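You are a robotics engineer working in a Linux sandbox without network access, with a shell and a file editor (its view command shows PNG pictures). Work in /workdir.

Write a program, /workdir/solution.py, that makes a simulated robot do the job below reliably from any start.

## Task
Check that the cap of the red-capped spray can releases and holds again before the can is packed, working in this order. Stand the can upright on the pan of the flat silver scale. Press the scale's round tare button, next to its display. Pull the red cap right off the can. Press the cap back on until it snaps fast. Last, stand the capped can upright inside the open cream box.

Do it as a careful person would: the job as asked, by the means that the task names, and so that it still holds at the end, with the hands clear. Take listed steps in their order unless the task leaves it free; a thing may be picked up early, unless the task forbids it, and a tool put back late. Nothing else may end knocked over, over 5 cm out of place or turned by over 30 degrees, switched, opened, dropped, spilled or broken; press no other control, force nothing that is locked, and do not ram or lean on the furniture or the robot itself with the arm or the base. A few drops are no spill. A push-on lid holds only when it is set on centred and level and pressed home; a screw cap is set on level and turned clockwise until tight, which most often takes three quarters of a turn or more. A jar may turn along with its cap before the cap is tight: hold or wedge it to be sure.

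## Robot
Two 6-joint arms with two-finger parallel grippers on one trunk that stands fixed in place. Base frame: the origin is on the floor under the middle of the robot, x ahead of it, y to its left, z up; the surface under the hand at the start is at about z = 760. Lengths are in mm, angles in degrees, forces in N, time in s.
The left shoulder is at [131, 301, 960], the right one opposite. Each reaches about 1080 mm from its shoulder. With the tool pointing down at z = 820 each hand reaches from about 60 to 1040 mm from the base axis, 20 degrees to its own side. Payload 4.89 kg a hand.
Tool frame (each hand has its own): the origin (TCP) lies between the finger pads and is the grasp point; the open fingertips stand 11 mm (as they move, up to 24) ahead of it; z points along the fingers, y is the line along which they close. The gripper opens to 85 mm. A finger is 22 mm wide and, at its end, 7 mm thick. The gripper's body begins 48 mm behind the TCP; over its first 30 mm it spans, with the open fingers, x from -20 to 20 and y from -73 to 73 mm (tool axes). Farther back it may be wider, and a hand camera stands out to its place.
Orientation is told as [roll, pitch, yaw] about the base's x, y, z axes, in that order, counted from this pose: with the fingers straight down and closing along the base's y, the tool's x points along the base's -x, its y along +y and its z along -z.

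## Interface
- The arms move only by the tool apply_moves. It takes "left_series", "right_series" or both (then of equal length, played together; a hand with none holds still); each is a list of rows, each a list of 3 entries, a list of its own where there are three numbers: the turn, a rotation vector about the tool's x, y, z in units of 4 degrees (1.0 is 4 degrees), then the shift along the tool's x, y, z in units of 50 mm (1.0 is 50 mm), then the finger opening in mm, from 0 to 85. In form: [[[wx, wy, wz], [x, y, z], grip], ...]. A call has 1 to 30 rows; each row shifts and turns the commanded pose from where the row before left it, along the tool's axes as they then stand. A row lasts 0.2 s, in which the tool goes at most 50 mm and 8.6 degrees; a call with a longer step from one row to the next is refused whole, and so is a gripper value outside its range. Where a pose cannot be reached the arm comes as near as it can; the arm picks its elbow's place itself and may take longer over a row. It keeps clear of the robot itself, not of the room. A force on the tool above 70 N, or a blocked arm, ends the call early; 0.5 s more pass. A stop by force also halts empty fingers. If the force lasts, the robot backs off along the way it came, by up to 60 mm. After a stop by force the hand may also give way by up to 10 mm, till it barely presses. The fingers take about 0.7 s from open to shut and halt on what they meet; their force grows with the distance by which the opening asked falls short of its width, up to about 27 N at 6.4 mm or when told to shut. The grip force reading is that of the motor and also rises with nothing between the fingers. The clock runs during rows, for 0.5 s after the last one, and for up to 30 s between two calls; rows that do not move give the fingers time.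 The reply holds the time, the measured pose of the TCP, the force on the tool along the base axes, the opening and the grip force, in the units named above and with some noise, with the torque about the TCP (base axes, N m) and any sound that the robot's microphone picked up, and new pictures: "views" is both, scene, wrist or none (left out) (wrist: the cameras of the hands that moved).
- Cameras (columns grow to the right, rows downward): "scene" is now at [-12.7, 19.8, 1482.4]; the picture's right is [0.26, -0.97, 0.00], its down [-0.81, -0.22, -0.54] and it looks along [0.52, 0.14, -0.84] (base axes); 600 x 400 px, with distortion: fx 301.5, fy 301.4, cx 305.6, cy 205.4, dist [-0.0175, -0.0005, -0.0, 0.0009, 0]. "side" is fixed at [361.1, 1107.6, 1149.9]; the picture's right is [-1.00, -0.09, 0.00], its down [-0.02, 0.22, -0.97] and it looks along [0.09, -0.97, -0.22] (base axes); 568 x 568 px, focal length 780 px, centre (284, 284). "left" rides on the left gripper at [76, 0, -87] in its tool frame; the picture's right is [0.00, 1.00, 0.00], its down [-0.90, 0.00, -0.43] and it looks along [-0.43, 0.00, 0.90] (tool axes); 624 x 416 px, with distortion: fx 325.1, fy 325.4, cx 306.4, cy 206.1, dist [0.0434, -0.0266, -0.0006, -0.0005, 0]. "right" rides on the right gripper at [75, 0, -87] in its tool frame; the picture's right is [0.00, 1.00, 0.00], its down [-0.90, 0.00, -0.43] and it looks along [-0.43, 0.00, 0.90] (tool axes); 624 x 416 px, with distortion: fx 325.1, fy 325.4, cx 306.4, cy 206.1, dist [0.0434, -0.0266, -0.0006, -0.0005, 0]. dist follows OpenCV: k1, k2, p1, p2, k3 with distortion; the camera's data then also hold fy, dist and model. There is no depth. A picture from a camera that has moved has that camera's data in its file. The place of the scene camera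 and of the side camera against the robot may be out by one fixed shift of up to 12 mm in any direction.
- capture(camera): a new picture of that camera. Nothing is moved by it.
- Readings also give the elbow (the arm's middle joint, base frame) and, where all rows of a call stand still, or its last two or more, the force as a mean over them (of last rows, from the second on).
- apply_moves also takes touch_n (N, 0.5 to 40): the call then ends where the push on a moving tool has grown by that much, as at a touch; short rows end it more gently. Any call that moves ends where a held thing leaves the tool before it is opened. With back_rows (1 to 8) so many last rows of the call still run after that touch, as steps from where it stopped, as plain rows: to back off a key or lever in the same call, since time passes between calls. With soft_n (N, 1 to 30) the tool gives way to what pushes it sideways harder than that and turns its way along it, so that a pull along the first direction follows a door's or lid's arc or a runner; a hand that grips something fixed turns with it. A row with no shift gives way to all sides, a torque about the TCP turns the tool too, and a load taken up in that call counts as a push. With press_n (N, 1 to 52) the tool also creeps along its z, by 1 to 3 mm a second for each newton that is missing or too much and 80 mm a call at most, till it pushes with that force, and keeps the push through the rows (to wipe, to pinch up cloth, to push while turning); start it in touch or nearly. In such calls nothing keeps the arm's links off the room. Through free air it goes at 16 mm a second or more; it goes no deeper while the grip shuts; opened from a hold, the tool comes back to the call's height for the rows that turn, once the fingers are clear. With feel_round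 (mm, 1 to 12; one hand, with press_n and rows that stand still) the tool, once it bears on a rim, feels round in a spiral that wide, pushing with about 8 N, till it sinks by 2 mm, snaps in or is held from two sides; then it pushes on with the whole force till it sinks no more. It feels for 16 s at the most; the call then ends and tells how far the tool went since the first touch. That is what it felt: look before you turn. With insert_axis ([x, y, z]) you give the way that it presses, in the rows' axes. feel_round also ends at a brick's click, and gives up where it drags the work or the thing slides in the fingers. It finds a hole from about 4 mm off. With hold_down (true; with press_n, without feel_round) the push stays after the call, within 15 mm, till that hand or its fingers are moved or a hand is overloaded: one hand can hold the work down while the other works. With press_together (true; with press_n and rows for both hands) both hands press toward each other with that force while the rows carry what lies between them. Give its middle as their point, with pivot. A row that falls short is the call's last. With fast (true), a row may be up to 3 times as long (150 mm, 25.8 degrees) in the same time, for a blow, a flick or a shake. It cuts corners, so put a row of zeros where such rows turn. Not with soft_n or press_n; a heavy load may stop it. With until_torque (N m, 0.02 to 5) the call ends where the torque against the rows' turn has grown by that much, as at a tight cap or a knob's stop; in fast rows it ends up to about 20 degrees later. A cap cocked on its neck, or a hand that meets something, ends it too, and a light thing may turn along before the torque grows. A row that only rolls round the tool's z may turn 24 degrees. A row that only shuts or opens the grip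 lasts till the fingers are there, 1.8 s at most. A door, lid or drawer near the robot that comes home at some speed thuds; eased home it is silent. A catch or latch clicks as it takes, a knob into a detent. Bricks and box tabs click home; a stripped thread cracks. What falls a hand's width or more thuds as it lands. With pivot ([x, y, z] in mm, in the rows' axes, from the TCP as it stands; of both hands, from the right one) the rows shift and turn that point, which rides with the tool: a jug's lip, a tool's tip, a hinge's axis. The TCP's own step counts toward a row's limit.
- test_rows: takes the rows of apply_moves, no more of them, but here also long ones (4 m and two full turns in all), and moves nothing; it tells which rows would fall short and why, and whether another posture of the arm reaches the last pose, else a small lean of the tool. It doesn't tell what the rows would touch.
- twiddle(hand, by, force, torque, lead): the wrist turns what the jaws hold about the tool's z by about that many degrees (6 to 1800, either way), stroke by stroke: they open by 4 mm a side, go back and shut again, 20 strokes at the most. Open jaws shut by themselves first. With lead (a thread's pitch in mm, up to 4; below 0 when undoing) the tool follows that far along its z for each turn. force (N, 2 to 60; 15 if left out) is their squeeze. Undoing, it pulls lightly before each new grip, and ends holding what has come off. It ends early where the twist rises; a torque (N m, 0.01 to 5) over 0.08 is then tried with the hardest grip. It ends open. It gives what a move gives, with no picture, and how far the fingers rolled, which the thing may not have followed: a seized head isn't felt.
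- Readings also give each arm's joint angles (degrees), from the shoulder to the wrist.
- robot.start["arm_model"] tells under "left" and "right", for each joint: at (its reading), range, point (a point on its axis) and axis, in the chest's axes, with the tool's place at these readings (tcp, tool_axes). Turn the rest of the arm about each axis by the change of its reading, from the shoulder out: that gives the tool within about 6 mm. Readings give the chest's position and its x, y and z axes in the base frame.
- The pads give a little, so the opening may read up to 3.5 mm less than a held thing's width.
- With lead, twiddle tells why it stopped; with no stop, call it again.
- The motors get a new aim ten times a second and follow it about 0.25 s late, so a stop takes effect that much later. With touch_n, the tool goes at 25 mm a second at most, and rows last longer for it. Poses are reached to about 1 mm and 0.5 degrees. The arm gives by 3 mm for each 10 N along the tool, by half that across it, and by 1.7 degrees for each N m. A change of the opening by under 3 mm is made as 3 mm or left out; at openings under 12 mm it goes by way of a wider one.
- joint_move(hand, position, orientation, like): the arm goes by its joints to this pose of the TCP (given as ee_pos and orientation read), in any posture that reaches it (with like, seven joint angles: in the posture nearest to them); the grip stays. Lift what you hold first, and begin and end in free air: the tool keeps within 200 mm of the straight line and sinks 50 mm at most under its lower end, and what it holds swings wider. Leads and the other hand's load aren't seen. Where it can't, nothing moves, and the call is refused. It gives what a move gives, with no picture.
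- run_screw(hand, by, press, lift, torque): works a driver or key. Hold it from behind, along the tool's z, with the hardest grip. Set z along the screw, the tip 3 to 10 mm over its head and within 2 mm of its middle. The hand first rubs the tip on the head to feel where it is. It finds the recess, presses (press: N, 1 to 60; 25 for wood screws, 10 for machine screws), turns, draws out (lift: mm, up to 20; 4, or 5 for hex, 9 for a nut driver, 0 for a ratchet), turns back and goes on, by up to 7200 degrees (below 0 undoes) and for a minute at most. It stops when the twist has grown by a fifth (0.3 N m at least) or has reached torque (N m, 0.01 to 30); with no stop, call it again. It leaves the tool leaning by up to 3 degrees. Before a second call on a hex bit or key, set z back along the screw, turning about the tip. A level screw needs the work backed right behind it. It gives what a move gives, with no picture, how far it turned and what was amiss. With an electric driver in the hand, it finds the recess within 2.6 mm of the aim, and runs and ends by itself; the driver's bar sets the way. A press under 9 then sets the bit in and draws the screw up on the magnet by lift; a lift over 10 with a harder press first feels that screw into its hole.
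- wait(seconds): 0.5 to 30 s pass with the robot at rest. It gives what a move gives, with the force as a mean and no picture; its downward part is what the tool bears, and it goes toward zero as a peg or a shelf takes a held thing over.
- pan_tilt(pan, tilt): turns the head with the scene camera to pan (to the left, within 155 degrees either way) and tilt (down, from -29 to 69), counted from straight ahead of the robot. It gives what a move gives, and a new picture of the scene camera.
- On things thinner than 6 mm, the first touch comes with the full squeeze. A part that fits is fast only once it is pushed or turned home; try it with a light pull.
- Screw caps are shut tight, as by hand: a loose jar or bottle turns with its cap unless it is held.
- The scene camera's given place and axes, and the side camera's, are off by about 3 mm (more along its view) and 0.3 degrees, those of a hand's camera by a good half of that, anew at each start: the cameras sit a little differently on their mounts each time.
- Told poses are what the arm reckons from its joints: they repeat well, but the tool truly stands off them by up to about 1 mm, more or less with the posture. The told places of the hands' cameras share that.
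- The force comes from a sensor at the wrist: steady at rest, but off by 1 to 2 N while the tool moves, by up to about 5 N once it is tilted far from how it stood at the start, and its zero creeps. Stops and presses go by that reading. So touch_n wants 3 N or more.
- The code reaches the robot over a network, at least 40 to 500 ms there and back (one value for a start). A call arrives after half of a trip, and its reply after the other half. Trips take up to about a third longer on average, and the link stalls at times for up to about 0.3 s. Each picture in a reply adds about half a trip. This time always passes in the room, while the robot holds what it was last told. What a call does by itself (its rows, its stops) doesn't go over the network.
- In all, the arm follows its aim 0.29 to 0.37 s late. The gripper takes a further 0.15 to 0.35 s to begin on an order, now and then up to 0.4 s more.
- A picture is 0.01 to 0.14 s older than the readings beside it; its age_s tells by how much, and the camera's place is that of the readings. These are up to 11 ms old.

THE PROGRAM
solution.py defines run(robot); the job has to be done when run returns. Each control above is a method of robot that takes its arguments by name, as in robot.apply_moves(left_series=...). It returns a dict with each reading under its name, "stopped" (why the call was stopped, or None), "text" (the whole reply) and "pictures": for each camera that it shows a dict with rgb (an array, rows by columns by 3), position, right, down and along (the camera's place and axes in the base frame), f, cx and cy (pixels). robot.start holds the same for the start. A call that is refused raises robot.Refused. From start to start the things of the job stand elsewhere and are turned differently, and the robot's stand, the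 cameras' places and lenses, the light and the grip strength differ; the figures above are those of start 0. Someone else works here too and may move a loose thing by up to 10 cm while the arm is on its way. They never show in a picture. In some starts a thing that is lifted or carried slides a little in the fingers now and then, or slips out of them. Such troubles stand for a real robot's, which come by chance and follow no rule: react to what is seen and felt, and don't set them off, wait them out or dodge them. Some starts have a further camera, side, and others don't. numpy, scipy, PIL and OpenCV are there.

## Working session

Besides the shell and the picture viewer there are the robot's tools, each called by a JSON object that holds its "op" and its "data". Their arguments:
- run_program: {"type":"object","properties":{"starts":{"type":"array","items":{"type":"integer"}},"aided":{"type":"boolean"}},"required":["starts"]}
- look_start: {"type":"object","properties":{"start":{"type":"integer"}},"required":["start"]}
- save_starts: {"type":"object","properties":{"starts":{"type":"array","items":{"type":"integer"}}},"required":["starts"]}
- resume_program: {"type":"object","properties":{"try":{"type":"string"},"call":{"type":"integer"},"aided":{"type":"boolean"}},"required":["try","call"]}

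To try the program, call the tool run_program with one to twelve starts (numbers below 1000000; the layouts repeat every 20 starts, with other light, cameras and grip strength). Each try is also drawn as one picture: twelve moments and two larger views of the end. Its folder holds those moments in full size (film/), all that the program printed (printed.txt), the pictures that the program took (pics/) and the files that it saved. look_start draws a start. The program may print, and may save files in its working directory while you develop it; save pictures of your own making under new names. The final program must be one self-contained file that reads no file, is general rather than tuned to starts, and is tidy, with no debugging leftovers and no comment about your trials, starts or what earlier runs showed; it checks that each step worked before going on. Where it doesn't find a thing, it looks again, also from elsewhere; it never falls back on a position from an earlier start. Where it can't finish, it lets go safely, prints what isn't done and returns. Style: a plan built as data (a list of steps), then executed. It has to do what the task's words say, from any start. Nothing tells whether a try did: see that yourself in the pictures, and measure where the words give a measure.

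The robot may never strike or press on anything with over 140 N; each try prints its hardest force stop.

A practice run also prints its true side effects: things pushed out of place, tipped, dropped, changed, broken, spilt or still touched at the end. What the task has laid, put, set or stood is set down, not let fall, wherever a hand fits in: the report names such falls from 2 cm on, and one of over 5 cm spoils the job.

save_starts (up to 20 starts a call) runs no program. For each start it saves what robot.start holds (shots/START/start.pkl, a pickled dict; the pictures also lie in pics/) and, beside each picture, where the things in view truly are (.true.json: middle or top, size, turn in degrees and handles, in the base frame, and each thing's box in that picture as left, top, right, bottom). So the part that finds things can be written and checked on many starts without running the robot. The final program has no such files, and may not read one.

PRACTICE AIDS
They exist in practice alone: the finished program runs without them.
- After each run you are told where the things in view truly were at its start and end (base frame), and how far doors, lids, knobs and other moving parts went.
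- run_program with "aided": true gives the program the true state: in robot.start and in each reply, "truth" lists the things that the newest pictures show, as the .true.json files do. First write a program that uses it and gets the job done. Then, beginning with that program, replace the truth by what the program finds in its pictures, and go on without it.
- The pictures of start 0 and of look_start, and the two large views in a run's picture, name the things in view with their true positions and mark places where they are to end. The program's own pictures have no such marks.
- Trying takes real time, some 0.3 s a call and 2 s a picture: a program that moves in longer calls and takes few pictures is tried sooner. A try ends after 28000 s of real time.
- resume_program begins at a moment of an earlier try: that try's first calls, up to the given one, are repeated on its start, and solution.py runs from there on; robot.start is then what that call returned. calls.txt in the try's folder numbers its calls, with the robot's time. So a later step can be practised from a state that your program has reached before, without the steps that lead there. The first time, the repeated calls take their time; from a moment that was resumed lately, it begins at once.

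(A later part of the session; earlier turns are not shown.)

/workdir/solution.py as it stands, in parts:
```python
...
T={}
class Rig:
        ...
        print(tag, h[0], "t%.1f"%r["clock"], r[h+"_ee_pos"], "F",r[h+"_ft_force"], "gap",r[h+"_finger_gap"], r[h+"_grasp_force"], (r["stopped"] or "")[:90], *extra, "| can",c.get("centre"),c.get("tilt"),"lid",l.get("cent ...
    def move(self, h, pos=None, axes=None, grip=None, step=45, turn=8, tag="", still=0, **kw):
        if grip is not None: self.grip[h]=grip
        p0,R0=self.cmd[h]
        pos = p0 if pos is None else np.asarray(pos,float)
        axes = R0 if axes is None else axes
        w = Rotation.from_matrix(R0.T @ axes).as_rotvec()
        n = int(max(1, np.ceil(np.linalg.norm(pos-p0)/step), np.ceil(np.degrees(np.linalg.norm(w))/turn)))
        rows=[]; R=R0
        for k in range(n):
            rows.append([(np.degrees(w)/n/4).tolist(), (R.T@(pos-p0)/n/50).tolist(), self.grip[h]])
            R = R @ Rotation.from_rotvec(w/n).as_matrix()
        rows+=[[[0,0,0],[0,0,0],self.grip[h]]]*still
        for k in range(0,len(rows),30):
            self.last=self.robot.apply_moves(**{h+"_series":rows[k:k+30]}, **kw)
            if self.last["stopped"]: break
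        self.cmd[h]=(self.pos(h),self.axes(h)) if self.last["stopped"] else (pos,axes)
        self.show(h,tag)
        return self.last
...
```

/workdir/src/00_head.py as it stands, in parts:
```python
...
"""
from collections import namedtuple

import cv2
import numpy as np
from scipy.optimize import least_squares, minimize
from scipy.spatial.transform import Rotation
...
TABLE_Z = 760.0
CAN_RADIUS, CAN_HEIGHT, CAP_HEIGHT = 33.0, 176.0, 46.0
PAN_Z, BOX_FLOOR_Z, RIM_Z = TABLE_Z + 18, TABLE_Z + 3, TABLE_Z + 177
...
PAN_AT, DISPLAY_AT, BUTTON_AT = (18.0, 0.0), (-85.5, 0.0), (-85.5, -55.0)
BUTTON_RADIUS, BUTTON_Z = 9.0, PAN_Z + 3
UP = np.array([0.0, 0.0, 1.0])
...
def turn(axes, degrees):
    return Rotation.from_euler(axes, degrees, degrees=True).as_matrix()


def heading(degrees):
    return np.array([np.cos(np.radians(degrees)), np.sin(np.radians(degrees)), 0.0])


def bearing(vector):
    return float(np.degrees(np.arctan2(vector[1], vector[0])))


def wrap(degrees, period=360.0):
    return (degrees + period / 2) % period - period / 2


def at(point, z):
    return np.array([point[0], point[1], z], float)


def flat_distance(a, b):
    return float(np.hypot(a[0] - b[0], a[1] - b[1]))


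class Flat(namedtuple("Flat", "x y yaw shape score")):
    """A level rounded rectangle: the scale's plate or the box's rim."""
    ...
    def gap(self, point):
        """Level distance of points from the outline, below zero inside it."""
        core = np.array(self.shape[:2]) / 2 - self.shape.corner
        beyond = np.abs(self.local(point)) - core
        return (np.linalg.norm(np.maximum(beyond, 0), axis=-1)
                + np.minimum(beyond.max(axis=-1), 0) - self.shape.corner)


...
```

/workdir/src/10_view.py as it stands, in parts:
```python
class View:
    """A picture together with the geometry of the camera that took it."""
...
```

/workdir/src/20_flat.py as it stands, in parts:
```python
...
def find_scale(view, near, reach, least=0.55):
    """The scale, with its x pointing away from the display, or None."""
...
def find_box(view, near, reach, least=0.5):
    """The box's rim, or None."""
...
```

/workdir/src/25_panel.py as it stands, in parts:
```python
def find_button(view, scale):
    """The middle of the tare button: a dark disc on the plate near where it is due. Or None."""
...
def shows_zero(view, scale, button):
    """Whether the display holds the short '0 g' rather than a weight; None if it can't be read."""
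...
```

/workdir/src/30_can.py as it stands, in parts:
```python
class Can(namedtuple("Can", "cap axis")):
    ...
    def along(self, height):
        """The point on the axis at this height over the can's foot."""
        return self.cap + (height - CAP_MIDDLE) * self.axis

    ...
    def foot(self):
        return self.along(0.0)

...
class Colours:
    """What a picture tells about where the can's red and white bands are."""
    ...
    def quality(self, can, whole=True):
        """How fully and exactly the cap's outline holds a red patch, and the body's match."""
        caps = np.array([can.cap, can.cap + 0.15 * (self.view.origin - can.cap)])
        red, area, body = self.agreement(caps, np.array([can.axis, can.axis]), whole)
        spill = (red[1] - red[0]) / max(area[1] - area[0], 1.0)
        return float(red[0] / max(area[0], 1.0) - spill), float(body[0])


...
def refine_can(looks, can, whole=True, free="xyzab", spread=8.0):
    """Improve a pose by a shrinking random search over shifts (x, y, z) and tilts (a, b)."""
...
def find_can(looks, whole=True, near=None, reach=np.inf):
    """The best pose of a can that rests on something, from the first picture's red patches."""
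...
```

```bash
cd /workdir && cat > src/40_hand.py <<'E'


# ---------------------------------------------------------------- moving

OPEN, SHUT = 85.0, 0.0
ROW_TIME, MOST_ROWS = 0.2, 30
WRIST_RANGE = 172.0
TRAVEL_Z, LOOK_Z = TABLE_Z + 270, TABLE_Z + 320
CAMERA_BEHIND, CAMERA_ABOVE, CAMERA_SLANT = 76.0, 87.0, 0.48
FINGERS_DOWN = np.diag([-1.0, 1.0, -1.0])


class Trouble(Exception):
    """Something has not gone as planned."""


def tool_axes(yaw, lean):
    """Fingers down and tipped by lean toward the heading yaw; the camera looks that way too."""
    return turn("z", yaw) @ turn("y", -lean) @ FINGERS_DOWN


def yaw_and_lean(axes):
    yaw = bearing(axes[:, 1]) - 90
    return yaw, float(np.degrees(np.arctan2(axes[:, 2] @ heading(yaw), -axes[2, 2])))


class Link:
    """The robot, its latest readings and what it has heard lately."""

    def __init__(self, robot):
        self.robot = robot
        self.reading = dict(robot.start)
        self.sounds = ""

    def call(self, control, **arguments):
        try:
            reply = getattr(self.robot, control)(**arguments)
        except self.robot.Refused as refusal:
            raise Trouble(f"{control} was refused: {refusal}") from None
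        self.reading.update(reply)
        self.sounds += " ".join(line for line in reply["text"].splitlines() if line.startswith("heard"))
        return reply

    def picture(self, camera):
        return View(self.call("capture", camera=camera)["pictures"][camera])

    def wait(self, seconds):
        self.call("wait", seconds=seconds)

    def listen(self):
        self.sounds = ""

    def heard(self, sound):
        return sound in self.sounds


class Hand:
    """One arm. Its fingers always close along a level line, so a pose is a place, a yaw and a lean."""

    def __init__(self, link, name):
        self.link, self.name = link, name
        self.side = 1 if name == "left" else -1
        joints = np.array(link.reading["arm_model"][name]["point"]) + link.reading["chest position"]
        self.base = joints[0]
        self.wrist_offset = flat_distance(joints[0], joints[1])
        self.opening = OPEN
        self.load = None
        self.stay()

    def read(self, key):
        return np.array(self.link.reading[f"{self.name}_{key}"], float)

    @property
    def place(self):
        return self.read("ee_pos")

    @property
    def axes(self):
        return turn("xyz", self.read("orientation")) @ FINGERS_DOWN

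    @property
    def force(self):
        return self.read("ft_force")

    @property
    def holding(self):
        """Whether the fingers are shut on something as wide as the can."""
        return self.opening == SHUT and abs(self.read("finger_gap") - 2 * CAN_RADIUS + 1) < 4.5

    @property
    def held(self):
        """The pose of what the hand holds; it is kept in the tool's frame."""
        return Can(self.place + self.axes @ self.load.cap, self.axes @ self.load.axis)

    @held.setter
    def held(self, can):
        self.load = Can((can.cap - self.place) @ self.axes, can.axis @ self.axes)

    def stay(self):
        """Take the measured pose as the one that is wanted and was last ordered."""
        self.aim, self.ordered = self.place, (self.place, self.axes)
        self.yaw, self.lean = yaw_and_lean(self.axes)

    def reach(self, place):
        return flat_distance(place, self.base)

    def outward(self, place):
        return bearing(place - self.base)

    def strain(self, place):
        """How far a place lies outside the ring in which the arm works with ease."""
        return max(300 - self.reach(place), self.reach(place) - 820, 260 - np.hypot(*place[:2]), 0.0)

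    def reachable_yaw(self, yaw, place):
        """The nearest yaw within the wrist's range, counted on from the way the arm points."""
        offset = np.arcsin(self.wrist_offset / max(self.reach(place), self.wrist_offset))
        middle = self.outward(place) + self.side * np.degrees(offset)
        return middle + np.clip(wrap(yaw - middle), -WRIST_RANGE, WRIST_RANGE)

    def rows_to(self, seconds, eased, rest):
        """Rows that lead straight from the pose last ordered to the aim."""
        start, axes = self.ordered
        start_yaw, start_lean = yaw_and_lean(axes)
        start_yaw += wrap(self.reachable_yaw(start_yaw, start) - start_yaw + 180) - 180
        return start, start_yaw, start_lean

    def move(self, place=None, yaw=None, lean=None, opening=None, speed=220.0, spin=36.0,
             touch=None, bearing_on=False):
        """Go straight to a pose at this speed (mm/s) and spin (degrees/s).

        With touch, stop where the force has grown by that much, and tell whether it did.
        A hand that bears on something moves on from its last order, not from where it is.
        """
        if not bearing_on:
            self.ordered = self.place, self.axes
        self.aim = self.aim if place is None else np.array(place, float)
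        self.yaw = self.reachable_yaw(self.yaw if yaw is None else yaw, self.aim)
        self.lean = self.lean if lean is None else lean
        loaded = self.holding and opening is None
        self.opening = self.opening if opening is None else opening
        rows = self.rows(speed, spin, eased=loaded and not touch)
        rows += [[[0.0] * 3, [0.0] * 3, self.opening]] * (2 if bearing_on else 0)
        options, stop = {"touch_n": touch} if touch else {}, None
        try:
            while rows and not stop:
                options[f"{self.name}_series"], rows = rows[:MOST_ROWS], rows[MOST_ROWS:]
                stop = self.link.call("apply_moves", **options)["stopped"]
            if loaded and not (self.holding and "left the tool" not in (stop or "")):
                raise Trouble(f"the {self.name} hand lost what it held")
            if stop and not touch:
                raise Trouble(f"the {self.name} arm was stopped")
            if not stop and not bearing_on and np.linalg.norm(self.place - self.aim) > 10:
                raise Trouble(f"the {self.name} hand fell short of its aim")
        except Trouble:
            self.stay()
            raise
        if stop:
            self.stay()
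        return bool(stop)

    def rows(self, speed, spin, eased):
        """The rows that lead from the pose last ordered to the aim."""
        start = self.ordered[0]
        yaw, lean = yaw_and_lean(self.ordered[1])
        nearest = self.reachable_yaw(yaw, start)
        yaw = nearest + wrap(yaw - nearest)
        seconds = max(np.linalg.norm(self.aim - start) / speed,
                      np.hypot(self.yaw - yaw, self.lean - lean) / spin, ROW_TIME)
        shares = np.linspace(0, 1, int(np.ceil(seconds / ROW_TIME * (1.5 if eased else 1))) + 1)[1:]
        if eased:
            shares -= np.sin(2 * np.pi * shares) / (4 * np.pi)
        rows = []
        for share in shares:
            point = start + share * (self.aim - start)
            axes = tool_axes(yaw + share * (self.yaw - yaw), lean + share * (self.lean - lean))
            last_point, last_axes = self.ordered
            twist = Rotation.from_matrix(last_axes.T @ axes).as_rotvec(degrees=True)
            rows.append([(twist / 4).tolist(), ((point - last_point) @ last_axes / 50).tolist(),
                         self.opening])
            self.ordered = point, axes
        return rows

    def shift(self, by, **options):
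        return self.move(self.aim + by, **options)

    def set_fingers(self, opening):
        """Open or shut the fingers without moving."""
        self.opening = opening
        self.link.call("apply_moves", **{f"{self.name}_series": [[[0.0] * 3, [0.0] * 3, opening]]})

    def steady_force(self):
        self.link.wait(0.8)
        return self.force

    def picture(self):
        return self.link.picture(self.name)

    def withdraw(self):
        """Take the empty hand out of the things and up into free air."""
        if self.aim[2] < TRAVEL_Z - 5:
            if abs(self.lean) > 40:
                self.shift(-130 * tool_axes(self.yaw, self.lean)[:, 2], speed=120.0)
            self.move(at(self.aim, max(TRAVEL_Z, self.aim[2])), speed=160.0)

    def travel(self, place, yaw, lean=0.0, opening=OPEN):
        """Bring the empty hand to a pose by way of the free air."""
        self.withdraw()
        self.move(at(place, max(place[2], TRAVEL_Z)), yaw, lean, opening)
        if place[2] < TRAVEL_Z:
            self.move(place, speed=160.0)

    def look_from(self, target, yaw, z=LOOK_Z, beside=0.0):
        """Where the hand has to be to have a target in the middle of its picture."""
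        back = CAMERA_SLANT * (z + CAMERA_ABOVE - target[2]) - CAMERA_BEHIND
        return at(target, z) - back * heading(yaw) + beside * heading(yaw + 90)

    def look_yaw(self, target):
        """The yaw nearest to straight out with which the hand can look at a target."""
        def effort(swing):
            yaw = self.outward(target) + swing
            return abs(swing) / 10 + sum(self.strain(self.look_from(target, yaw, beside=beside))
                                         for beside in (-60, 60))
        return self.outward(target) + min(range(-150, 151, 15), key=effort)

    def park(self):
        """Put the hand out of the other's way, unless it holds something."""
        place = at(self.base + (370, self.side * 130, 0), TABLE_Z + 390)
        if not self.holding and np.linalg.norm(self.aim - place) > 5:
            self.travel(place, 0.0)
E
python3 - <<'E'
import re
s=open('/workdir/src/40_hand.py').read()
a=s.index('    def rows_to('); b=s.index('    def move(')
open('/workdir/src/40_hand.py','w').write(s[:a]+s[b:])
E
cat > src/50_job.py <<'E'


# ---------------------------------------------------------------- the job

WORK_MIDDLE, WORK_REACH = (500.0, 0.0), 600.0
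MOVED_REACH = 130.0
HEAD_POSES = ((0, 55), (25, 50), (-25, 50), (0, 68))
CAP_GRIP, BODY_GRIP = CAN_HEIGHT - 26, 82.0
SIDE_YAW, SIDE_LEAN = 75.0, -85.0
CARRY_SPEED, CLEARANCE = 120.0, 25.0
SHUT_TIP = 23.5
CAP_LIFT, MOST_PUSH = 75.0, 52.0
CAN_WEIGHT = 3.0


class Job:
    """The two hands, what is known of the things, and the steps of the work."""

    def __init__(self, robot):
        self.link = Link(robot)
        self.left, self.right = Hand(self.link, "left"), Hand(self.link, "right")
        self.scale = self.box = self.can = None
        self.seat = None
        self.overviews = self.all_overviews()

    # ------------------------------------------------------------ finding things

    def all_overviews(self):
        """An endless round of ways to take a picture of the worktop."""
        def scene():
            return self.link.picture("scene")

        def head(pan, tilt):
            self.right.park()
            self.left.park()
            return View(self.link.call("pan_tilt", pan=pan, tilt=tilt)["pictures"]["scene"])

        def wrist(hand, target):
            if hand.holding:
                return hand.picture()
            self.other(hand).park()
            yaw = hand.look_yaw(target)
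            hand.travel(hand.look_from(target, yaw, TABLE_Z + 420), yaw)
            return hand.picture()

        ways = [scene] + [partial(head, *pose) for pose in HEAD_POSES]
        ways += [partial(wrist, hand, np.array([x, y * hand.side, TABLE_Z]))
                 for hand in (self.left, self.right) for x, y in ((480, 330), (600, 60), (330, 60))]
        return cycle(ways)

    def other(self, hand):
        return self.right if hand is self.left else self.left

    def survey(self):
        """Look round until the scale, the box and the can all have a rough place."""
        for _ in range(12):
            if self.scale and self.box and self.can:
                return
            view = next(self.overviews)()
            self.scale = self.scale or find_scale(view, WORK_MIDDLE, WORK_REACH)
            self.box = self.box or find_box(view, WORK_MIDDLE, WORK_REACH)
            if not self.can:
                look = Colours(view)
                can = find_can([look])
                self.can = can if can and look.quality(can)[0] > 0.4 else None
        missing = [name for name in ("scale", "box", "can") if not getattr(self, name)]
        if missing:
            raise Trouble("not found: " + ", ".join(missing))

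    def look_at_scale(self):
        self.right.park()
        self.left.travel(self.left.look_from(self.scale.middle, self.scale.yaw, TRAVEL_Z), self.scale.yaw)
        self.scale = find_scale(self.left.picture(), self.scale.middle, MOVED_REACH, 0.6)
        if not self.scale:
            raise Trouble("the scale is not where it was seen")

    def look_at_box(self):
        self.left.park()
        yaw = self.right.look_yaw(self.box.middle)
        self.right.travel(self.right.look_from(self.box.middle, yaw, RIM_Z + 260), yaw)
        self.box = find_box(self.right.picture(), self.box.middle, MOVED_REACH)
        if not self.box:
            raise Trouble("the box is not where it was seen")

    def support(self, point):
        """The height of what a thing at this place stands on."""
        if self.scale.gap(point) < 0:
            return PAN_Z
        return BOX_FLOOR_Z if self.box.gap(point) < -20 else TABLE_Z

    def locate_can(self, hand):
        """Find the can's exact pose in two pictures from a hand's camera."""
        self.other(hand).park()
        for _ in range(4):
            self.survey()
            target, self.can = self.can.along(110), None
            yaw, looks = hand.look_yaw(target), []
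            for beside in (60, -60):
                hand.travel(hand.look_from(target, yaw, beside=beside), yaw)
                looks.insert(0, Colours(hand.picture()))
            can = find_can(looks, near=target, reach=350)
            if can and min(look.quality(can)[0] for look in looks) > 0.6:
                if can.tilt < 9:
                    cap = at(can.cap, self.support(can.cap) + CAP_MIDDLE)
                    can = refine_can(looks, Can(cap, UP), free="xy", spread=3.0)
                self.can = can
                if flat_distance(can.along(110), target) < 70:
                    return can
            elif can := find_can(looks[:1], near=target, reach=350):
                self.can = can if looks[0].quality(can)[0] > 0.6 else None
        raise Trouble("the can could not be made out")

    def confirm_can(self, hand):
        """Check from where the hand is now that the can has not moved."""
        look = Colours(hand.picture())
        can = refine_can([look], self.can, free="xy", spread=4.0)
        if look.quality(can)[0] < 0.5 or flat_distance(can.cap, self.can.cap) > 6:
            raise Trouble("the can is not where it was seen")
        return can

    def see_load(self, hand, whole=True):
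        """Measure how the can, or its cap, sits in the fingers; give the picture used."""
        look = Colours(hand.picture())
        seen = refine_can([look], hand.held, whole, spread=4.0)
        if look.quality(seen, whole)[0] > 0.5:
            hand.held = seen
        return look.view

    def on_pan(self):
        return bool(self.can and self.can.tilt < 1
                    and flat_distance(self.can.foot, self.scale.point(PAN_AT)) < 35)

    # ------------------------------------------------------------ handling the can

    def grip_from_above(self, hand, can):
        """The place, yaw and lean with which to take a standing can by its cap."""
        place = can.along(CAP_GRIP)
        lean = float(np.clip((hand.reach(place) - 780) / 10, 0, 25))

        def effort(swing):
            across = heading(hand.outward(place) + swing + 90)
            room = np.abs(self.box.gap(place + np.outer((-70, -45, 45, 70), across))).min()
            return abs(swing) * (1 + lean) / 20 + max(45 - room, 0)
        return place, hand.outward(place) + min(range(-90, 91, 15), key=effort), lean

    def close_on(self, hand, can):
        hand.set_fingers(SHUT)
        if not hand.holding:
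            hand.set_fingers(OPEN)
            raise Trouble(f"the {hand.name} hand missed the can")
        hand.held = can

    def descend(self, hand, place):
        if hand.move(place, touch=6):
            raise Trouble(f"the {hand.name} hand met something on its way down")

    def pick(self, hand):
        """Take the can: by the cap if it stands, round the body if it lies."""
        can = self.can
        if can.tilt < 25:
            place, yaw, lean = self.grip_from_above(hand, can)
        else:
            place, yaw, lean = can.along(BODY_GRIP) + 3 * UP, bearing(-can.axis), can.tilt - 85
        hand.travel(place + 75 * UP, yaw, lean)
        self.confirm_can(hand)
        self.descend(hand, place)
        self.close_on(hand, self.confirm_can(hand))

    def hold_at(self, hand, foot, yaw=None, **options):
        """Move the held can, upright, until its foot is at this point."""
        yaw = hand.reachable_yaw(hand.yaw if yaw is None else yaw, foot)
        lean = -np.degrees(np.arctan2(hand.load.axis[0], -hand.load.axis[2]))
        options.setdefault("speed", CARRY_SPEED)
        try:
            return hand.move(foot - tool_axes(yaw, lean) @ hand.load.foot, yaw, lean, **options)
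        finally:
            self.can = hand.held

    def route(self, start, end):
        """Level waypoints along which a can that hangs low keeps off the box."""
        def room(a, b):
            return self.box.gap(np.linspace(a[:2], b[:2], 25)).min()

        least = min(CAN_RADIUS + 35, room(start, start) - 1, room(end, end) - 1)
        if room(start, end) >= least:
            return [end]
        corners = [at((x, y), end[2]) for x in range(220, 740, 25) for y in range(-500, 500, 25)]
        corners = [c for c in corners if min(room(start, c), room(c, end)) >= least]
        if not corners:
            raise Trouble("there is no way round the box")
        return [min(corners, key=lambda c: flat_distance(start, c) + flat_distance(c, end)), end]

    def set_down(self, hand, foot):
        """Lower the held can until it bears on what is at this point, and let go."""
        self.hold_at(hand, foot + 10 * UP, touch=5)
        touched = self.hold_at(hand, foot - 15 * UP, touch=4, speed=8.0)
        if not touched or self.can.foot[2] > foot[2] + 12:
            self.hold_at(hand, at(foot, self.can.foot[2] + CLEARANCE))
            raise Trouble("the can did not come to rest where it should")
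        hand.set_fingers(OPEN)
        hand.withdraw()

    # ------------------------------------------------------------ the steps

    def stand_on_pan(self):
        hand = self.left
        if not hand.holding:
            self.survey()
            self.look_at_scale()
            self.locate_can(hand)
            self.pick(hand)
        spot = self.scale.point(PAN_AT)
        high = spot + CLEARANCE * UP
        if self.can.tilt < 45:
            yaw = self.scale.yaw if hand.lean > -45 else SIDE_YAW
            self.hold_at(hand, at(self.can.foot, high[2]))
            self.see_load(hand)
            for point in self.route(hand.held.foot, high):
                self.hold_at(hand, point, yaw)
        else:
            hand.move(at(hand.aim, high[2] + 110), speed=CARRY_SPEED)
            hand.move(at(spot, high[2] + 110), SIDE_YAW, speed=CARRY_SPEED)
            self.hold_at(hand, high)
        view = self.see_load(hand)
        self.set_down(hand, spot)
        self.locate_can(hand)
        if not self.on_pan():
            raise Trouble("the can does not stand on the pan")

    def press_tare(self):
        hand = self.left
        if not self.on_pan():
            self.stand_on_pan()
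        above = at(self.scale.point(BUTTON_AT), BUTTON_Z + 70)
        hand.travel(above, self.scale.yaw, opening=SHUT)
        button = find_button(hand.picture(), self.scale)
        if button is None:
            self.look_at_scale()
            raise Trouble("the tare button is not where it is due")
        clicks = 0
        for force in (6, 12, 24, 40):
            self.link.listen()
            hand.move(button + (SHUT_TIP + 7) * UP, speed=80.0)
            hand.move(button + (SHUT_TIP - 6 - force / 3) * UP, speed=4.0, touch=force)
            hand.move(above, self.scale.yaw, 0.0, speed=80.0)
            clicks += self.link.heard("click")
            self.link.wait(3.0)
            zero = shows_zero(hand.picture(), self.scale, button)
            if zero or clicks > (zero is False):
                return
        raise Trouble("the scale did not take the tare")

    def hold_body(self):
        """Take the standing can round its body, from the side, with the left hand."""
        hand = self.left
        self.locate_can(hand)
        if not self.on_pan():
            self.stand_on_pan()
        place = self.can.along(BODY_GRIP)
        hand.travel(place - 130 * tool_axes(SIDE_YAW, SIDE_LEAN)[:, 2], SIDE_YAW, SIDE_LEAN)
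        self.confirm_can(hand)
        hand.move(place, speed=80.0)
        self.close_on(hand, self.can)

    def hold_cap(self):
        """Take the cap of the held can with the right hand, free of sideways strain."""
        hand = self.right
        self.can = self.left.held
        place, yaw, lean = self.grip_from_above(hand, self.can)
        if flat_distance(hand.aim, place) > 15 or hand.aim[2] > place[2] + 20:
            hand.travel(place + 75 * UP, yaw, lean)
            self.can = self.confirm_can(hand)
            place = self.can.along(CAP_GRIP)
        self.descend(hand, place)
        self.idle_force = hand.steady_force()
        self.close_on(hand, self.can)
        self.ease(hand)

    def ease(self, hand):
        """Give way to the force on a hand until it is as it was before the hand took hold."""
        for _ in range(4):
            strain = hand.steady_force() - self.idle_force
            if np.linalg.norm(strain) < 1.5:
                break
            hand.shift(0.4 * strain, bearing_on=True)

    def pull_cap(self):
        hand = self.right
        if not self.left.holding:
            self.let_go(hand)
            self.hold_body()
        if not hand.holding:
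            self.hold_cap()
        self.see_load(hand, whole=False)
        self.seat, seated = hand.held, hand.place
        self.link.listen()
        for _ in range(12):
            hand.shift(3.5 * UP, bearing_on=True)
            tension, risen = self.idle_force[2] - hand.force[2], hand.place[2] - seated[2]
            if self.link.heard("pop") or risen > 12:
                break
        if tension > 5:
            hand.set_fingers(OPEN)
            raise Trouble("the cap slid in the fingers and stayed on")
        hand.move(seated + CAP_LIFT * UP, speed=60.0)
        look = Colours(self.left.picture())
        if look.quality(self.seat, whole=False)[0] > 0.4:
            raise Trouble("the cap is still on the can")

    def press_cap(self):
        hand = self.right
        self.see_load(hand, whole=False)
        self.hold_at(hand, self.seat.foot + 14 * UP, speed=60.0)
        self.link.listen()
        self.hold_at(hand, self.seat.foot - 8 * UP, speed=6.0, touch=4)
        for _ in range(24):
            if self.link.heard("snap") or hand.force[2] - self.idle_force[2] > MOST_PUSH - 5:
                break
            hand.shift(-3 * UP, bearing_on=True)
        hand.move(hand.place, bearing_on=True)
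        hand.set_fingers(OPEN)
        self.hold_cap()
        self.left.set_fingers(OPEN)
        hand.shift(10 * UP, speed=25.0)
        weight = self.idle_force[2] - hand.steady_force()[2]
        hand.shift(-25 * UP, speed=8.0, touch=4)
        if weight < CAN_WEIGHT / 2:
            self.close_on(self.left, self.can)
            raise Trouble("the cap does not hold the can")
        self.left.withdraw()
        hand.set_fingers(OPEN)
        hand.withdraw()

    def pack(self):
        hand = self.right
        if not hand.holding:
            self.survey()
            self.look_at_box()
            if self.locate_can(hand).tilt > 1:
                self.stand_on_pan()
                raise Trouble("the can had to be stood up again")
            self.pick(hand)
        over = RIM_Z + CLEARANCE + 5
        if self.box.gap(self.can.foot) > 0 and self.can.foot[2] < RIM_Z:
            start = at(self.can.foot, PAN_Z + CLEARANCE)
            self.hold_at(hand, start)
            way = np.linspace(start, at(self.box.middle, start[2]), 60)
            beside = way[max(np.argmax(self.box.gap(way) < CAN_RADIUS + 70) - 1, 0)]
            self.hold_at(hand, beside)
            self.see_load(hand)
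        self.hold_at(hand, at(self.can.foot, over))
        for _ in range(4):
            yaw = hand.yaw + wrap(self.box.yaw + 90 - hand.yaw, 180)
            self.hold_at(hand, at(self.box.middle, over), yaw)
            was = self.box
            self.box = find_box(self.see_load(hand), was.middle, MOVED_REACH, 0.25) or was
            if flat_distance(self.box.middle, was.middle) < 15:
                break
        spot = at(self.box.middle, BOX_FLOOR_Z)
        self.hold_at(hand, at(spot, over))
        self.set_down(hand, spot)
        can = self.locate_can(hand)
        self.look_at_box()
        if can.tilt > 1 or self.box.gap(can.foot) > -CAN_RADIUS:
            raise Trouble("the can does not stand in the box")
        hand.park()

    # ------------------------------------------------------------ when things go wrong

    def let_go(self, hand):
        """Lower what a hand holds until something bears it, then open and withdraw."""
        if hand.holding and not self.other(hand).holding:
            hand.move(at(hand.aim, TABLE_Z + 15), touch=4)
        if hand.holding:
            hand.set_fingers(OPEN)
        hand.withdraw()

    def regroup(self):
        """After trouble: take the empty hands up and let things come to rest."""
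        for hand in (self.right, self.left):
            if not hand.holding:
                hand.withdraw()
        self.link.wait(2.0)


Step = namedtuple("Step", "words action tries")
PLAN = [
    Step("find the scale, the box and the can", Job.survey, 2),
    Step("stand the can on the scale's pan", Job.stand_on_pan, 8),
    Step("press the tare button", Job.press_tare, 4),
    Step("pull the cap off", Job.pull_cap, 6),
    Step("press the cap back on", Job.press_cap, 6),
    Step("stand the can in the box", Job.pack, 8),
]


def carry_out(job, step):
    """Try a step until it has worked; tell whether it did."""
    for attempt in range(step.tries):
        try:
            if attempt:
                job.regroup()
            step.action(job)
            return True
        except Trouble as trouble:
            print(f"{step.words}: {trouble}")
    return False


def run(robot):
    job = Job(robot)
    for number, step in enumerate(PLAN):
        if not carry_out(job, step):
            for hand in (job.right, job.left):
                with suppress(Trouble):
                    job.let_go(hand)
            print("Not done:", "; ".join(left.words for left in PLAN[number:]))
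            return
    print("Done: the capped can stands in the box.")
E
python3 - <<'E'
s=open('/workdir/src/00_head.py').read()
s=s.replace("from collections import namedtuple\n","from collections import namedtuple\nfrom contextlib import suppress\nfrom functools import partial\nfrom itertools import cycle\n").replace("least_squares, minimize","least_squares")
open('/workdir/src/00_head.py','w').write(s)
E
cat > spy.py <<'E'


# ================================================================ development logging
import json, sys, traceback
_F = None
def _log(*a):
    _F.write(" ".join(str(x) for x in a) + "\n"); _F.flush()
def _r(x, n=1):
    if x is None or isinstance(x, (bool, str)): return x
    if isinstance(x, Can): return f"Can{np.round(x.cap,1).tolist()} ax{np.round(x.axis,2).tolist()}"
    if isinstance(x, Flat): return f"Flat({x.x:.1f},{x.y:.1f},{x.yaw:.1f} s{x.score:.2f})"
    return np.round(np.array(x, float), n).tolist()
def _where():
    names = [f.name for f in traceback.extract_stack() if f.name in Job.__dict__ or f.name in Hand.__dict__]
    return ">".join(n for n in names if n not in ("move", "shift"))
class Spy:
    def __init__(self, robot):
        self._r = robot; self.start = robot.start; self.Refused = robot.Refused; self.n = 0; self.T = {}
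    def __getattr__(self, name):
        def call(**kw):
            self.n += 1
            try: r = getattr(self._r, name)(**kw)
            except Exception as e:
                _log(self.n, name, "REFUSED", e); raise
            h = "left" if "left_series" in kw or kw.get("camera") == "left" else "right" if "right_series" in kw or kw.get("camera") == "right" else getattr(self, "h", "left")
            self.h = h
            t = r.get("truth") or []
            if isinstance(t, dict): t = t["things"]
            for x in t: self.T[x["name"] + ("/top" if "top" in x else "")] = x
            c, l, b = (self.T.get(k, {}) for k in ("penetrating oil can", "lid", "A-marked box"))
            tr = f"|| can {c.get('centre')} {c.get('tilt')} lid {l.get('centre')} {l.get('tilt')} box {b.get('centre',[0])[:2]} {b.get('yaw')}" if self.T else ""
            heard = [x for x in r["text"].split("\n") if x.startswith("heard")]
            _log(self.n, name[:4], kw.get("camera", h)[0], _where(), "t%.0f" % r.get("clock", -1), r.get(h + "_ee_pos"), r.get(h + "_orientation"), "F", r.get(h + "_ft_force"), "g", r.get(h + "_finger_gap"), r.get(h + "_grasp_force"), (r["stopped"] or "")[:260], *heard, tr)
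            return r
        return call
def _wrap(name):
    f = globals()[name]
    def g(*a, **k):
        out = f(*a, **k)
        if name == "refine_can" and any(x.name == "find_can" for x in traceback.extract_stack()): return out
        q = ""
        if isinstance(out, Can):
            whole = k.get("whole", a[2] if name == "refine_can" and len(a) > 2 else a[1] if name == "find_can" and len(a) > 1 else True)
            q = [_r(l.quality(out, whole), 2) for l in a[0]]
        _log("     =", name, k.get("free", ""), _r(out), q)
        return out
    globals()[name] = g
for _n in ("find_can", "refine_can", "find_scale", "find_box", "find_button", "shows_zero"): _wrap(_n)
_run = run
_print = print
def print(*a):
    _log("!!", *a); _print(*a)
def run(robot):
    global _F
    _F = open("log.txt", "w")
    try: _run(Spy(robot))
    except Exception:
        _log(traceback.format_exc()); raise
E
cat > build.sh <<'E'
#!/bin/bash
cd /workdir; cat src/*.py > solution.py; [ "$1" = final ] || cat spy.py >> solution.py
[ -n "$2" ] && cat "$2" >> solution.py
python3 -c "import ast;ast.parse(open('solution.py').read())" && wc -l solution.py
E
chmod +x build.sh; ./build.sh dev; python3 -m pyflakes solution.py 2>&1 | head
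```

```text
1178 solution.py
python3.13: No module named pyflakes
```

{"op": "run_program", "data": {"starts": [7,1], "aided": true}}

```text
start 7: the program crashed; ended at 0 s after 1 calls; force stops 0; side effects: none; picture: runs/004_start7/film.png
truly, at the start (base frame, mm): penetrating oil can middle [429.0, -51.0, 841.0], turned -145.0 degrees; kitchen scale pan top [518.0, 270.0, 778.0], turned -90.0 degrees; kitchen scale tare button middle [414.0, 215.0, 779.0], slid to -0.0 (shut 0.0, open 2.0); A-marked box top [523.0, -299.0, 763.0], turned 83.0 degrees; A-marked box rear latch middle [540.0, -160.0, 911.0], turned to 165.0 degrees (shut 0.0, open 165.0); grey latch tongue middle [542.0, -150.0, 904.0], turned to 0.0 degrees (shut 0.0, open 20.0); A-marked box middle [523.0, -299.0, 848.0], turned 83.0 degrees; lid middle [429.0, -51.0, 913.0], turned -145.0 degrees; grey latch tongue middle [504.0, -448.0, 904.0], turned to 0.0 degrees (shut 0.0, open 20.0); kitchen scale middle [500.0, 270.0, 769.0], turned -90.0 degrees; loading pin middle [840.0, 270.0, 855.0], turned -70.0 degrees
truly, at the end (base frame, mm): penetrating oil can middle [429.0, -51.0, 841.0], turned -145.0 degrees; kitchen scale pan top [518.0, 270.0, 778.0], turned -90.0 degrees; kitchen scale tare button middle [414.0, 215.0, 779.0], slid to -0.0 (shut 0.0, open 2.0); A-marked box top [523.0, -299.0, 763.0], turned 83.0 degrees; A-marked box rear latch middle [540.0, -160.0, 911.0], turned to 165.0 degrees (shut 0.0, open 165.0); grey latch tongue middle [542.0, -150.0, 904.0], turned to 0.0 degrees (shut 0.0, open 20.0); A-marked box middle [523.0, -299.0, 848.0], turned 83.0 degrees; lid middle [429.0, -51.0, 913.0], turned -145.0 degrees; grey latch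 tongue middle [504.0, -448.0, 904.0], turned to 0.0 degrees (shut 0.0, open 20.0); kitchen scale middle [500.0, 270.0, 769.0], turned -90.0 degrees; loading pin middle [840.0, 270.0, 855.0], turned -70.0 degrees
truly, parts that move: kitchen scale tare button slides from 0 (shut) to 2 (open) mm: -0 at the start, -0 to -0 on the way, -0 at the end; A-marked box rear latch turns from 0 (shut) to 165 (open) degrees: 165 at the start, 165 to 165 on the way, 165 at the end; grey latch tongue turns from 0 (shut) to 20 (open) degrees: 0 at the start, 0 to 0 on the way, 0 at the end; grey latch tongue turns from 0 (shut) to 20 (open) degrees: 0 at the start, 0 to 0 on the way, 0 at the end
Traceback (most recent call last):
  File "solution.py", line 1176, in run
    try: _run(Spy(robot))
         ~~~~^^^^^^^^^^^^
  File "solution.py", line 1114, in run
    if not carry_out(job, step):
           ~~~~~~~~~^^^^^^^^^^^
  File "solution.py", line 1104, in carry_out
    step.action(job)
    ~~~~~~~~~~~^^^^^
  File "solution.py", line 760, in survey
    view = next(self.overviews)()
  File "solution.py", line 732, in scene
    return self.link.picture("scene")
           ~~~~~~~~~~~~~~~~~^^^^^^^^^
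  File "solution.py", line 524, in picture
    return View(self.call("capture", camera=camera)["pictures"][camera])
                ~~~~~~~~~^^^^^^^^^^^^^^^^^^^^^^^^^^
  File "solution.py", line 516, in call
    reply = getattr(self.robot, control)(**arguments)
  File "solution.py", line 1153, in call
    _log(self.n, name[:4], kw.get("camera", h)[0], _where(), "t%.0f" % r.get("clock", -1), r.get(h + "_ee_pos"), r.get(h + "_orientation"), "F", r.get(h + "_ft_force"), "g", r.get(h + "_finger_gap"), r.get(h + "_grasp_force"), (r["stopped"] or "")[:260], *heard, tr)
                                                                                                 ~~^~~~~~~~~~~
TypeError: unsupported operand type(s) for +: 'function' and 'str'

start 1: the program crashed; ended at 0 s after 1 calls; force stops 0; side effects: none; picture: runs/004_start1/film.png
truly, at the start (base frame, mm): penetrating oil can middle [305.0, -101.0, 841.0], turned 124.0 degrees; kitchen scale pan top [518.0, 320.0, 778.0], turned -90.0 degrees; kitchen scale tare button middle [414.0, 265.0, 779.0], slid to -0.0 (shut 0.0, open 2.0); A-marked box top [552.0, -168.0, 763.0], turned 6.0 degrees; A-marked box front latch middle [412.0, -184.0, 911.0], turned to 165.0 degrees (shut 0.0, open 165.0); grey latch tongue middle [403.0, -185.0, 904.0], turned to 0.0 degrees (shut 0.0, open 20.0); A-marked box rear latch middle [692.0, -152.0, 911.0], turned to 165.0 degrees (shut 0.0, open 165.0); grey latch tongue middle [701.0, -151.0, 904.0], turned to 0.0 degrees (shut 0.0, open 20.0); A-marked box middle [552.0, -168.0, 848.0], turned 6.0 degrees; lid middle [305.0, -101.0, 913.0], turned 124.0 degrees; kitchen scale middle [500.0, 320.0, 769.0], turned -90.0 degrees; loading pin middle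 [840.0, 320.0, 855.0], turned -70.0 degrees
truly, at the end (base frame, mm): penetrating oil can middle [305.0, -101.0, 841.0], turned 124.0 degrees; kitchen scale pan top [518.0, 320.0, 778.0], turned -90.0 degrees; kitchen scale tare button middle [414.0, 265.0, 779.0], slid to -0.0 (shut 0.0, open 2.0); A-marked box top [552.0, -168.0, 763.0], turned 6.0 degrees; A-marked box front latch middle [412.0, -184.0, 911.0], turned to 165.0 degrees (shut 0.0, open 165.0); grey latch tongue middle [403.0, -185.0, 904.0], turned to 0.0 degrees (shut 0.0, open 20.0); A-marked box rear latch middle [692.0, -152.0, 911.0], turned to 165.0 degrees (shut 0.0, open 165.0); grey latch tongue middle [701.0, -151.0, 904.0], turned to 0.0 degrees (shut 0.0, open 20.0); A-marked box middle [552.0, -168.0, 848.0], turned 6.0 degrees; lid middle [305.0, -101.0, 913.0], turned 124.0 degrees; kitchen scale middle [500.0, 320.0, 769.0], turned -90.0 degrees; loading pin middle [840.0, 320.0, 855.0], turned -70.0 degrees
truly, parts that move: kitchen scale tare button slides from 0 (shut) to 2 (open) mm: -0 at the start, -0 to -0 on the way, -0 at the end; A-marked box front latch turns from 0 (shut) to 165 (open) degrees: 165 at the start, 165 to 165 on the way, 165 at the end; grey latch tongue turns from 0 (shut) to 20 (open) degrees: 0 at the start, 0 to 0 on the way, 0 at the end; A-marked box rear latch turns from 0 (shut) to 165 (open) degrees: 165 at the start, 165 to 165 on the way, 165 at the end; grey latch tongue turns from 0 (shut) to 20 (open) degrees: 0 at the start, 0 to 0 on the way, 0 at the end
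Traceback (most recent call last):
  File "solution.py", line 1176, in run
    try: _run(Spy(robot))
         ~~~~^^^^^^^^^^^^
  File "solution.py", line 1114, in run
    if not carry_out(job, step):
           ~~~~~~~~~^^^^^^^^^^^
  File "solution.py", line 1104, in carry_out
    step.action(job)
    ~~~~~~~~~~~^^^^^
  File "solution.py", line 760, in survey
    view = next(self.overviews)()
  File "solution.py", line 732, in scene
    return self.link.picture("scene")
           ~~~~~~~~~~~~~~~~~^^^^^^^^^
  File "solution.py", line 524, in picture
    return View(self.call("capture", camera=camera)["pictures"][camera])
                ~~~~~~~~~^^^^^^^^^^^^^^^^^^^^^^^^^^
  File "solution.py", line 516, in call
    reply = getattr(self.robot, control)(**arguments)
  File "solution.py", line 1153, in call
    _log(self.n, name[:4], kw.get("camera", h)[0], _where(), "t%.0f" % r.get("clock", -1), r.get(h + "_ee_pos"), r.get(h + "_orientation"), "F", r.get(h + "_ft_force"), "g", r.get(h + "_finger_gap"), r.get(h + "_grasp_force"), (r["stopped"] or "")[:260], *heard, tr)
                                                                                                 ~~^~~~~~~~~~~
TypeError: unsupported operand type(s) for +: 'function' and 'str'
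```

```bash
cd /workdir && sed -i 's/self.n = 0; self.T = {}/self.n = 0; self.T = {}; self.h = "left"/' spy.py && ./build.sh dev
```

```text
1178 solution.py
```

{"op": "run_program", "data": {"starts": [7,1], "aided": true}}

```text
start 7: the program ran to its end; ended at 450 s after 207 calls; force stops 0; side effects: lubricant tipped; picture: runs/005_start7/film.png
truly, at the start (base frame, mm): penetrating oil can middle [429.0, -51.0, 841.0], turned -145.0 degrees; kitchen scale pan top [518.0, 270.0, 778.0], turned -90.0 degrees; kitchen scale tare button middle [414.0, 215.0, 779.0], slid to -0.0 (shut 0.0, open 2.0); A-marked box top [523.0, -299.0, 763.0], turned 83.0 degrees; A-marked box rear latch middle [540.0, -160.0, 911.0], turned to 165.0 degrees (shut 0.0, open 165.0); grey latch tongue middle [542.0, -150.0, 904.0], turned to 0.0 degrees (shut 0.0, open 20.0); A-marked box middle [523.0, -299.0, 848.0], turned 83.0 degrees; lid middle [429.0, -51.0, 913.0], turned -145.0 degrees; grey latch tongue middle [504.0, -448.0, 904.0], turned to 0.0 degrees (shut 0.0, open 20.0); kitchen scale middle [500.0, 270.0, 769.0], turned -90.0 degrees; loading pin middle [840.0, 270.0, 855.0], turned -70.0 degrees
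truly, at the end (base frame, mm): penetrating oil can middle [212.0, 93.0, 793.0], turned 14.0 degrees; kitchen scale pan top [518.0, 270.0, 778.0], turned -90.0 degrees; kitchen scale tare button middle [414.0, 215.0, 779.0], slid to -0.0 (shut 0.0, open 2.0); A-marked box top [523.0, -299.0, 763.0], turned 83.0 degrees; A-marked box rear latch middle [541.0, -160.0, 911.0], turned to 165.0 degrees (shut 0.0, open 165.0); A-marked box middle [523.0, -299.0, 848.0], turned 83.0 degrees; grey latch tongue middle [542.0, -150.0, 904.0], turned to 0.0 degrees (shut 0.0, open 20.0); lid middle [528.0, -300.0, 786.0], turned -154.0 degrees; collar grip middle [831.0, -433.0, 775.0], turned to -0.0 degrees (shut 0.0, open 40.0); collar grip middle [846.0, -462.0, 802.0], turned to -0.0 degrees (shut 0.0, open 40.0); spring collar middle [827.0, -457.0, 771.0], turned -134.0 degrees; spring collar middle [826.0, -470.0, 791.0], turned 163.0 degrees
truly, parts that move: kitchen scale tare button slides from 0 (shut) to 2 (open) mm: -0 at the start, -0 to 1.5 on the way, -0 at the end; A-marked box rear latch turns from 0 (shut) to 165 (open) degrees: 165 at the start, 165 to 165 on the way, 165 at the end; grey latch tongue turns from 0 (shut) to 20 (open) degrees: 0 at the start, 0 to 0 on the way, 0 at the end; grey latch tongue turns from 0 (shut) to 20 (open) degrees: 0 at the start, 0 to 0 on the way, 0 at the end; grey latch tongue turns from 0 (shut) to 20 (open) degrees: 0 at the start, 0 to 0 on the way, 0 at the end; A-marked box front latch turns from 0 (shut) to 165 (open) degrees: 165 at the start, 165 to 165 on the way, 165 at the end; grey strap end turns from 0 (shut) to 33 (open) degrees: -0 at the start, -0 to -0 on the way, -0 at the end; A-marked box lid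 handle slides from 0 (shut) to 22 (open) mm: -0 at the start, -0 to -0 on the way, -0 at the end
press the cap back on: the cap does not hold the can
stand the can in the box: the can did not come to rest where it should
stand the can in the box: the can did not come to rest where it should
stand the can in the box: the can did not come to rest where it should
stand the can in the box: the can did not come to rest where it should
stand the can in the box: the can did not come to rest where it should
stand the can in the box: the can did not come to rest where it should
stand the can in the box: the can did not come to rest where it should
stand the can in the box: the can did not come to rest where it should
Not done: stand the can in the box

start 1: the program ran to its end; ended at 215 s after 114 calls; force stops 0; side effects: none; picture: runs/005_start1/film.png
truly, at the start (base frame, mm): penetrating oil can middle [305.0, -101.0, 841.0], turned 124.0 degrees; kitchen scale pan top [518.0, 320.0, 778.0], turned -90.0 degrees; kitchen scale tare button middle [414.0, 265.0, 779.0], slid to -0.0 (shut 0.0, open 2.0); A-marked box top [552.0, -168.0, 763.0], turned 6.0 degrees; A-marked box front latch middle [412.0, -184.0, 911.0], turned to 165.0 degrees (shut 0.0, open 165.0); grey latch tongue middle [403.0, -185.0, 904.0], turned to 0.0 degrees (shut 0.0, open 20.0); A-marked box rear latch middle [692.0, -152.0, 911.0], turned to 165.0 degrees (shut 0.0, open 165.0); grey latch tongue middle [701.0, -151.0, 904.0], turned to 0.0 degrees (shut 0.0, open 20.0); A-marked box middle [552.0, -168.0, 848.0], turned 6.0 degrees; lid middle [305.0, -101.0, 913.0], turned 124.0 degrees; kitchen scale middle [500.0, 320.0, 769.0], turned -90.0 degrees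; loading pin middle [840.0, 320.0, 855.0], turned -70.0 degrees
truly, at the end (base frame, mm): penetrating oil can middle [549.0, -171.0, 844.0], turned -131.0 degrees; kitchen scale pan top [518.0, 320.0, 778.0], turned -90.0 degrees; kitchen scale tare button middle [414.0, 265.0, 779.0], slid to -0.0 (shut 0.0, open 2.0); A-marked box front latch middle [412.0, -184.0, 911.0], turned to 165.0 degrees (shut 0.0, open 165.0); grey latch tongue middle [403.0, -185.0, 904.0], turned to 0.0 degrees (shut 0.0, open 20.0); kitchen scale middle [500.0, 320.0, 769.0], turned -90.0 degrees
truly, parts that move: kitchen scale tare button slides from 0 (shut) to 2 (open) mm: -0 at the start, -0 to 1.2 on the way, -0 at the end; A-marked box front latch turns from 0 (shut) to 165 (open) degrees: 165 at the start, 165 to 165 on the way, 165 at the end; grey latch tongue turns from 0 (shut) to 20 (open) degrees: 0 at the start, 0 to 0 on the way, 0 at the end; A-marked box rear latch turns from 0 (shut) to 165 (open) degrees: 165 at the start, 165 to 165 on the way, 165 at the end; grey latch tongue turns from 0 (shut) to 20 (open) degrees: 0 at the start, 0 to 0 on the way, 0 at the end; grey latch tongue turns from 0 (shut) to 20 (open) degrees: 0 at the start, 0 to 0 on the way, 0 at the end; grey strap end turns from 0 (shut) to 33 (open) degrees: -0 at the start, -0 to -0 on the way, -0 at the end; A-marked box lid handle slides from 0 (shut) to 22 (open) mm: -0 at the start, -0 to -0 on the way, -0 at the end
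Done: the capped can stands in the box.
```

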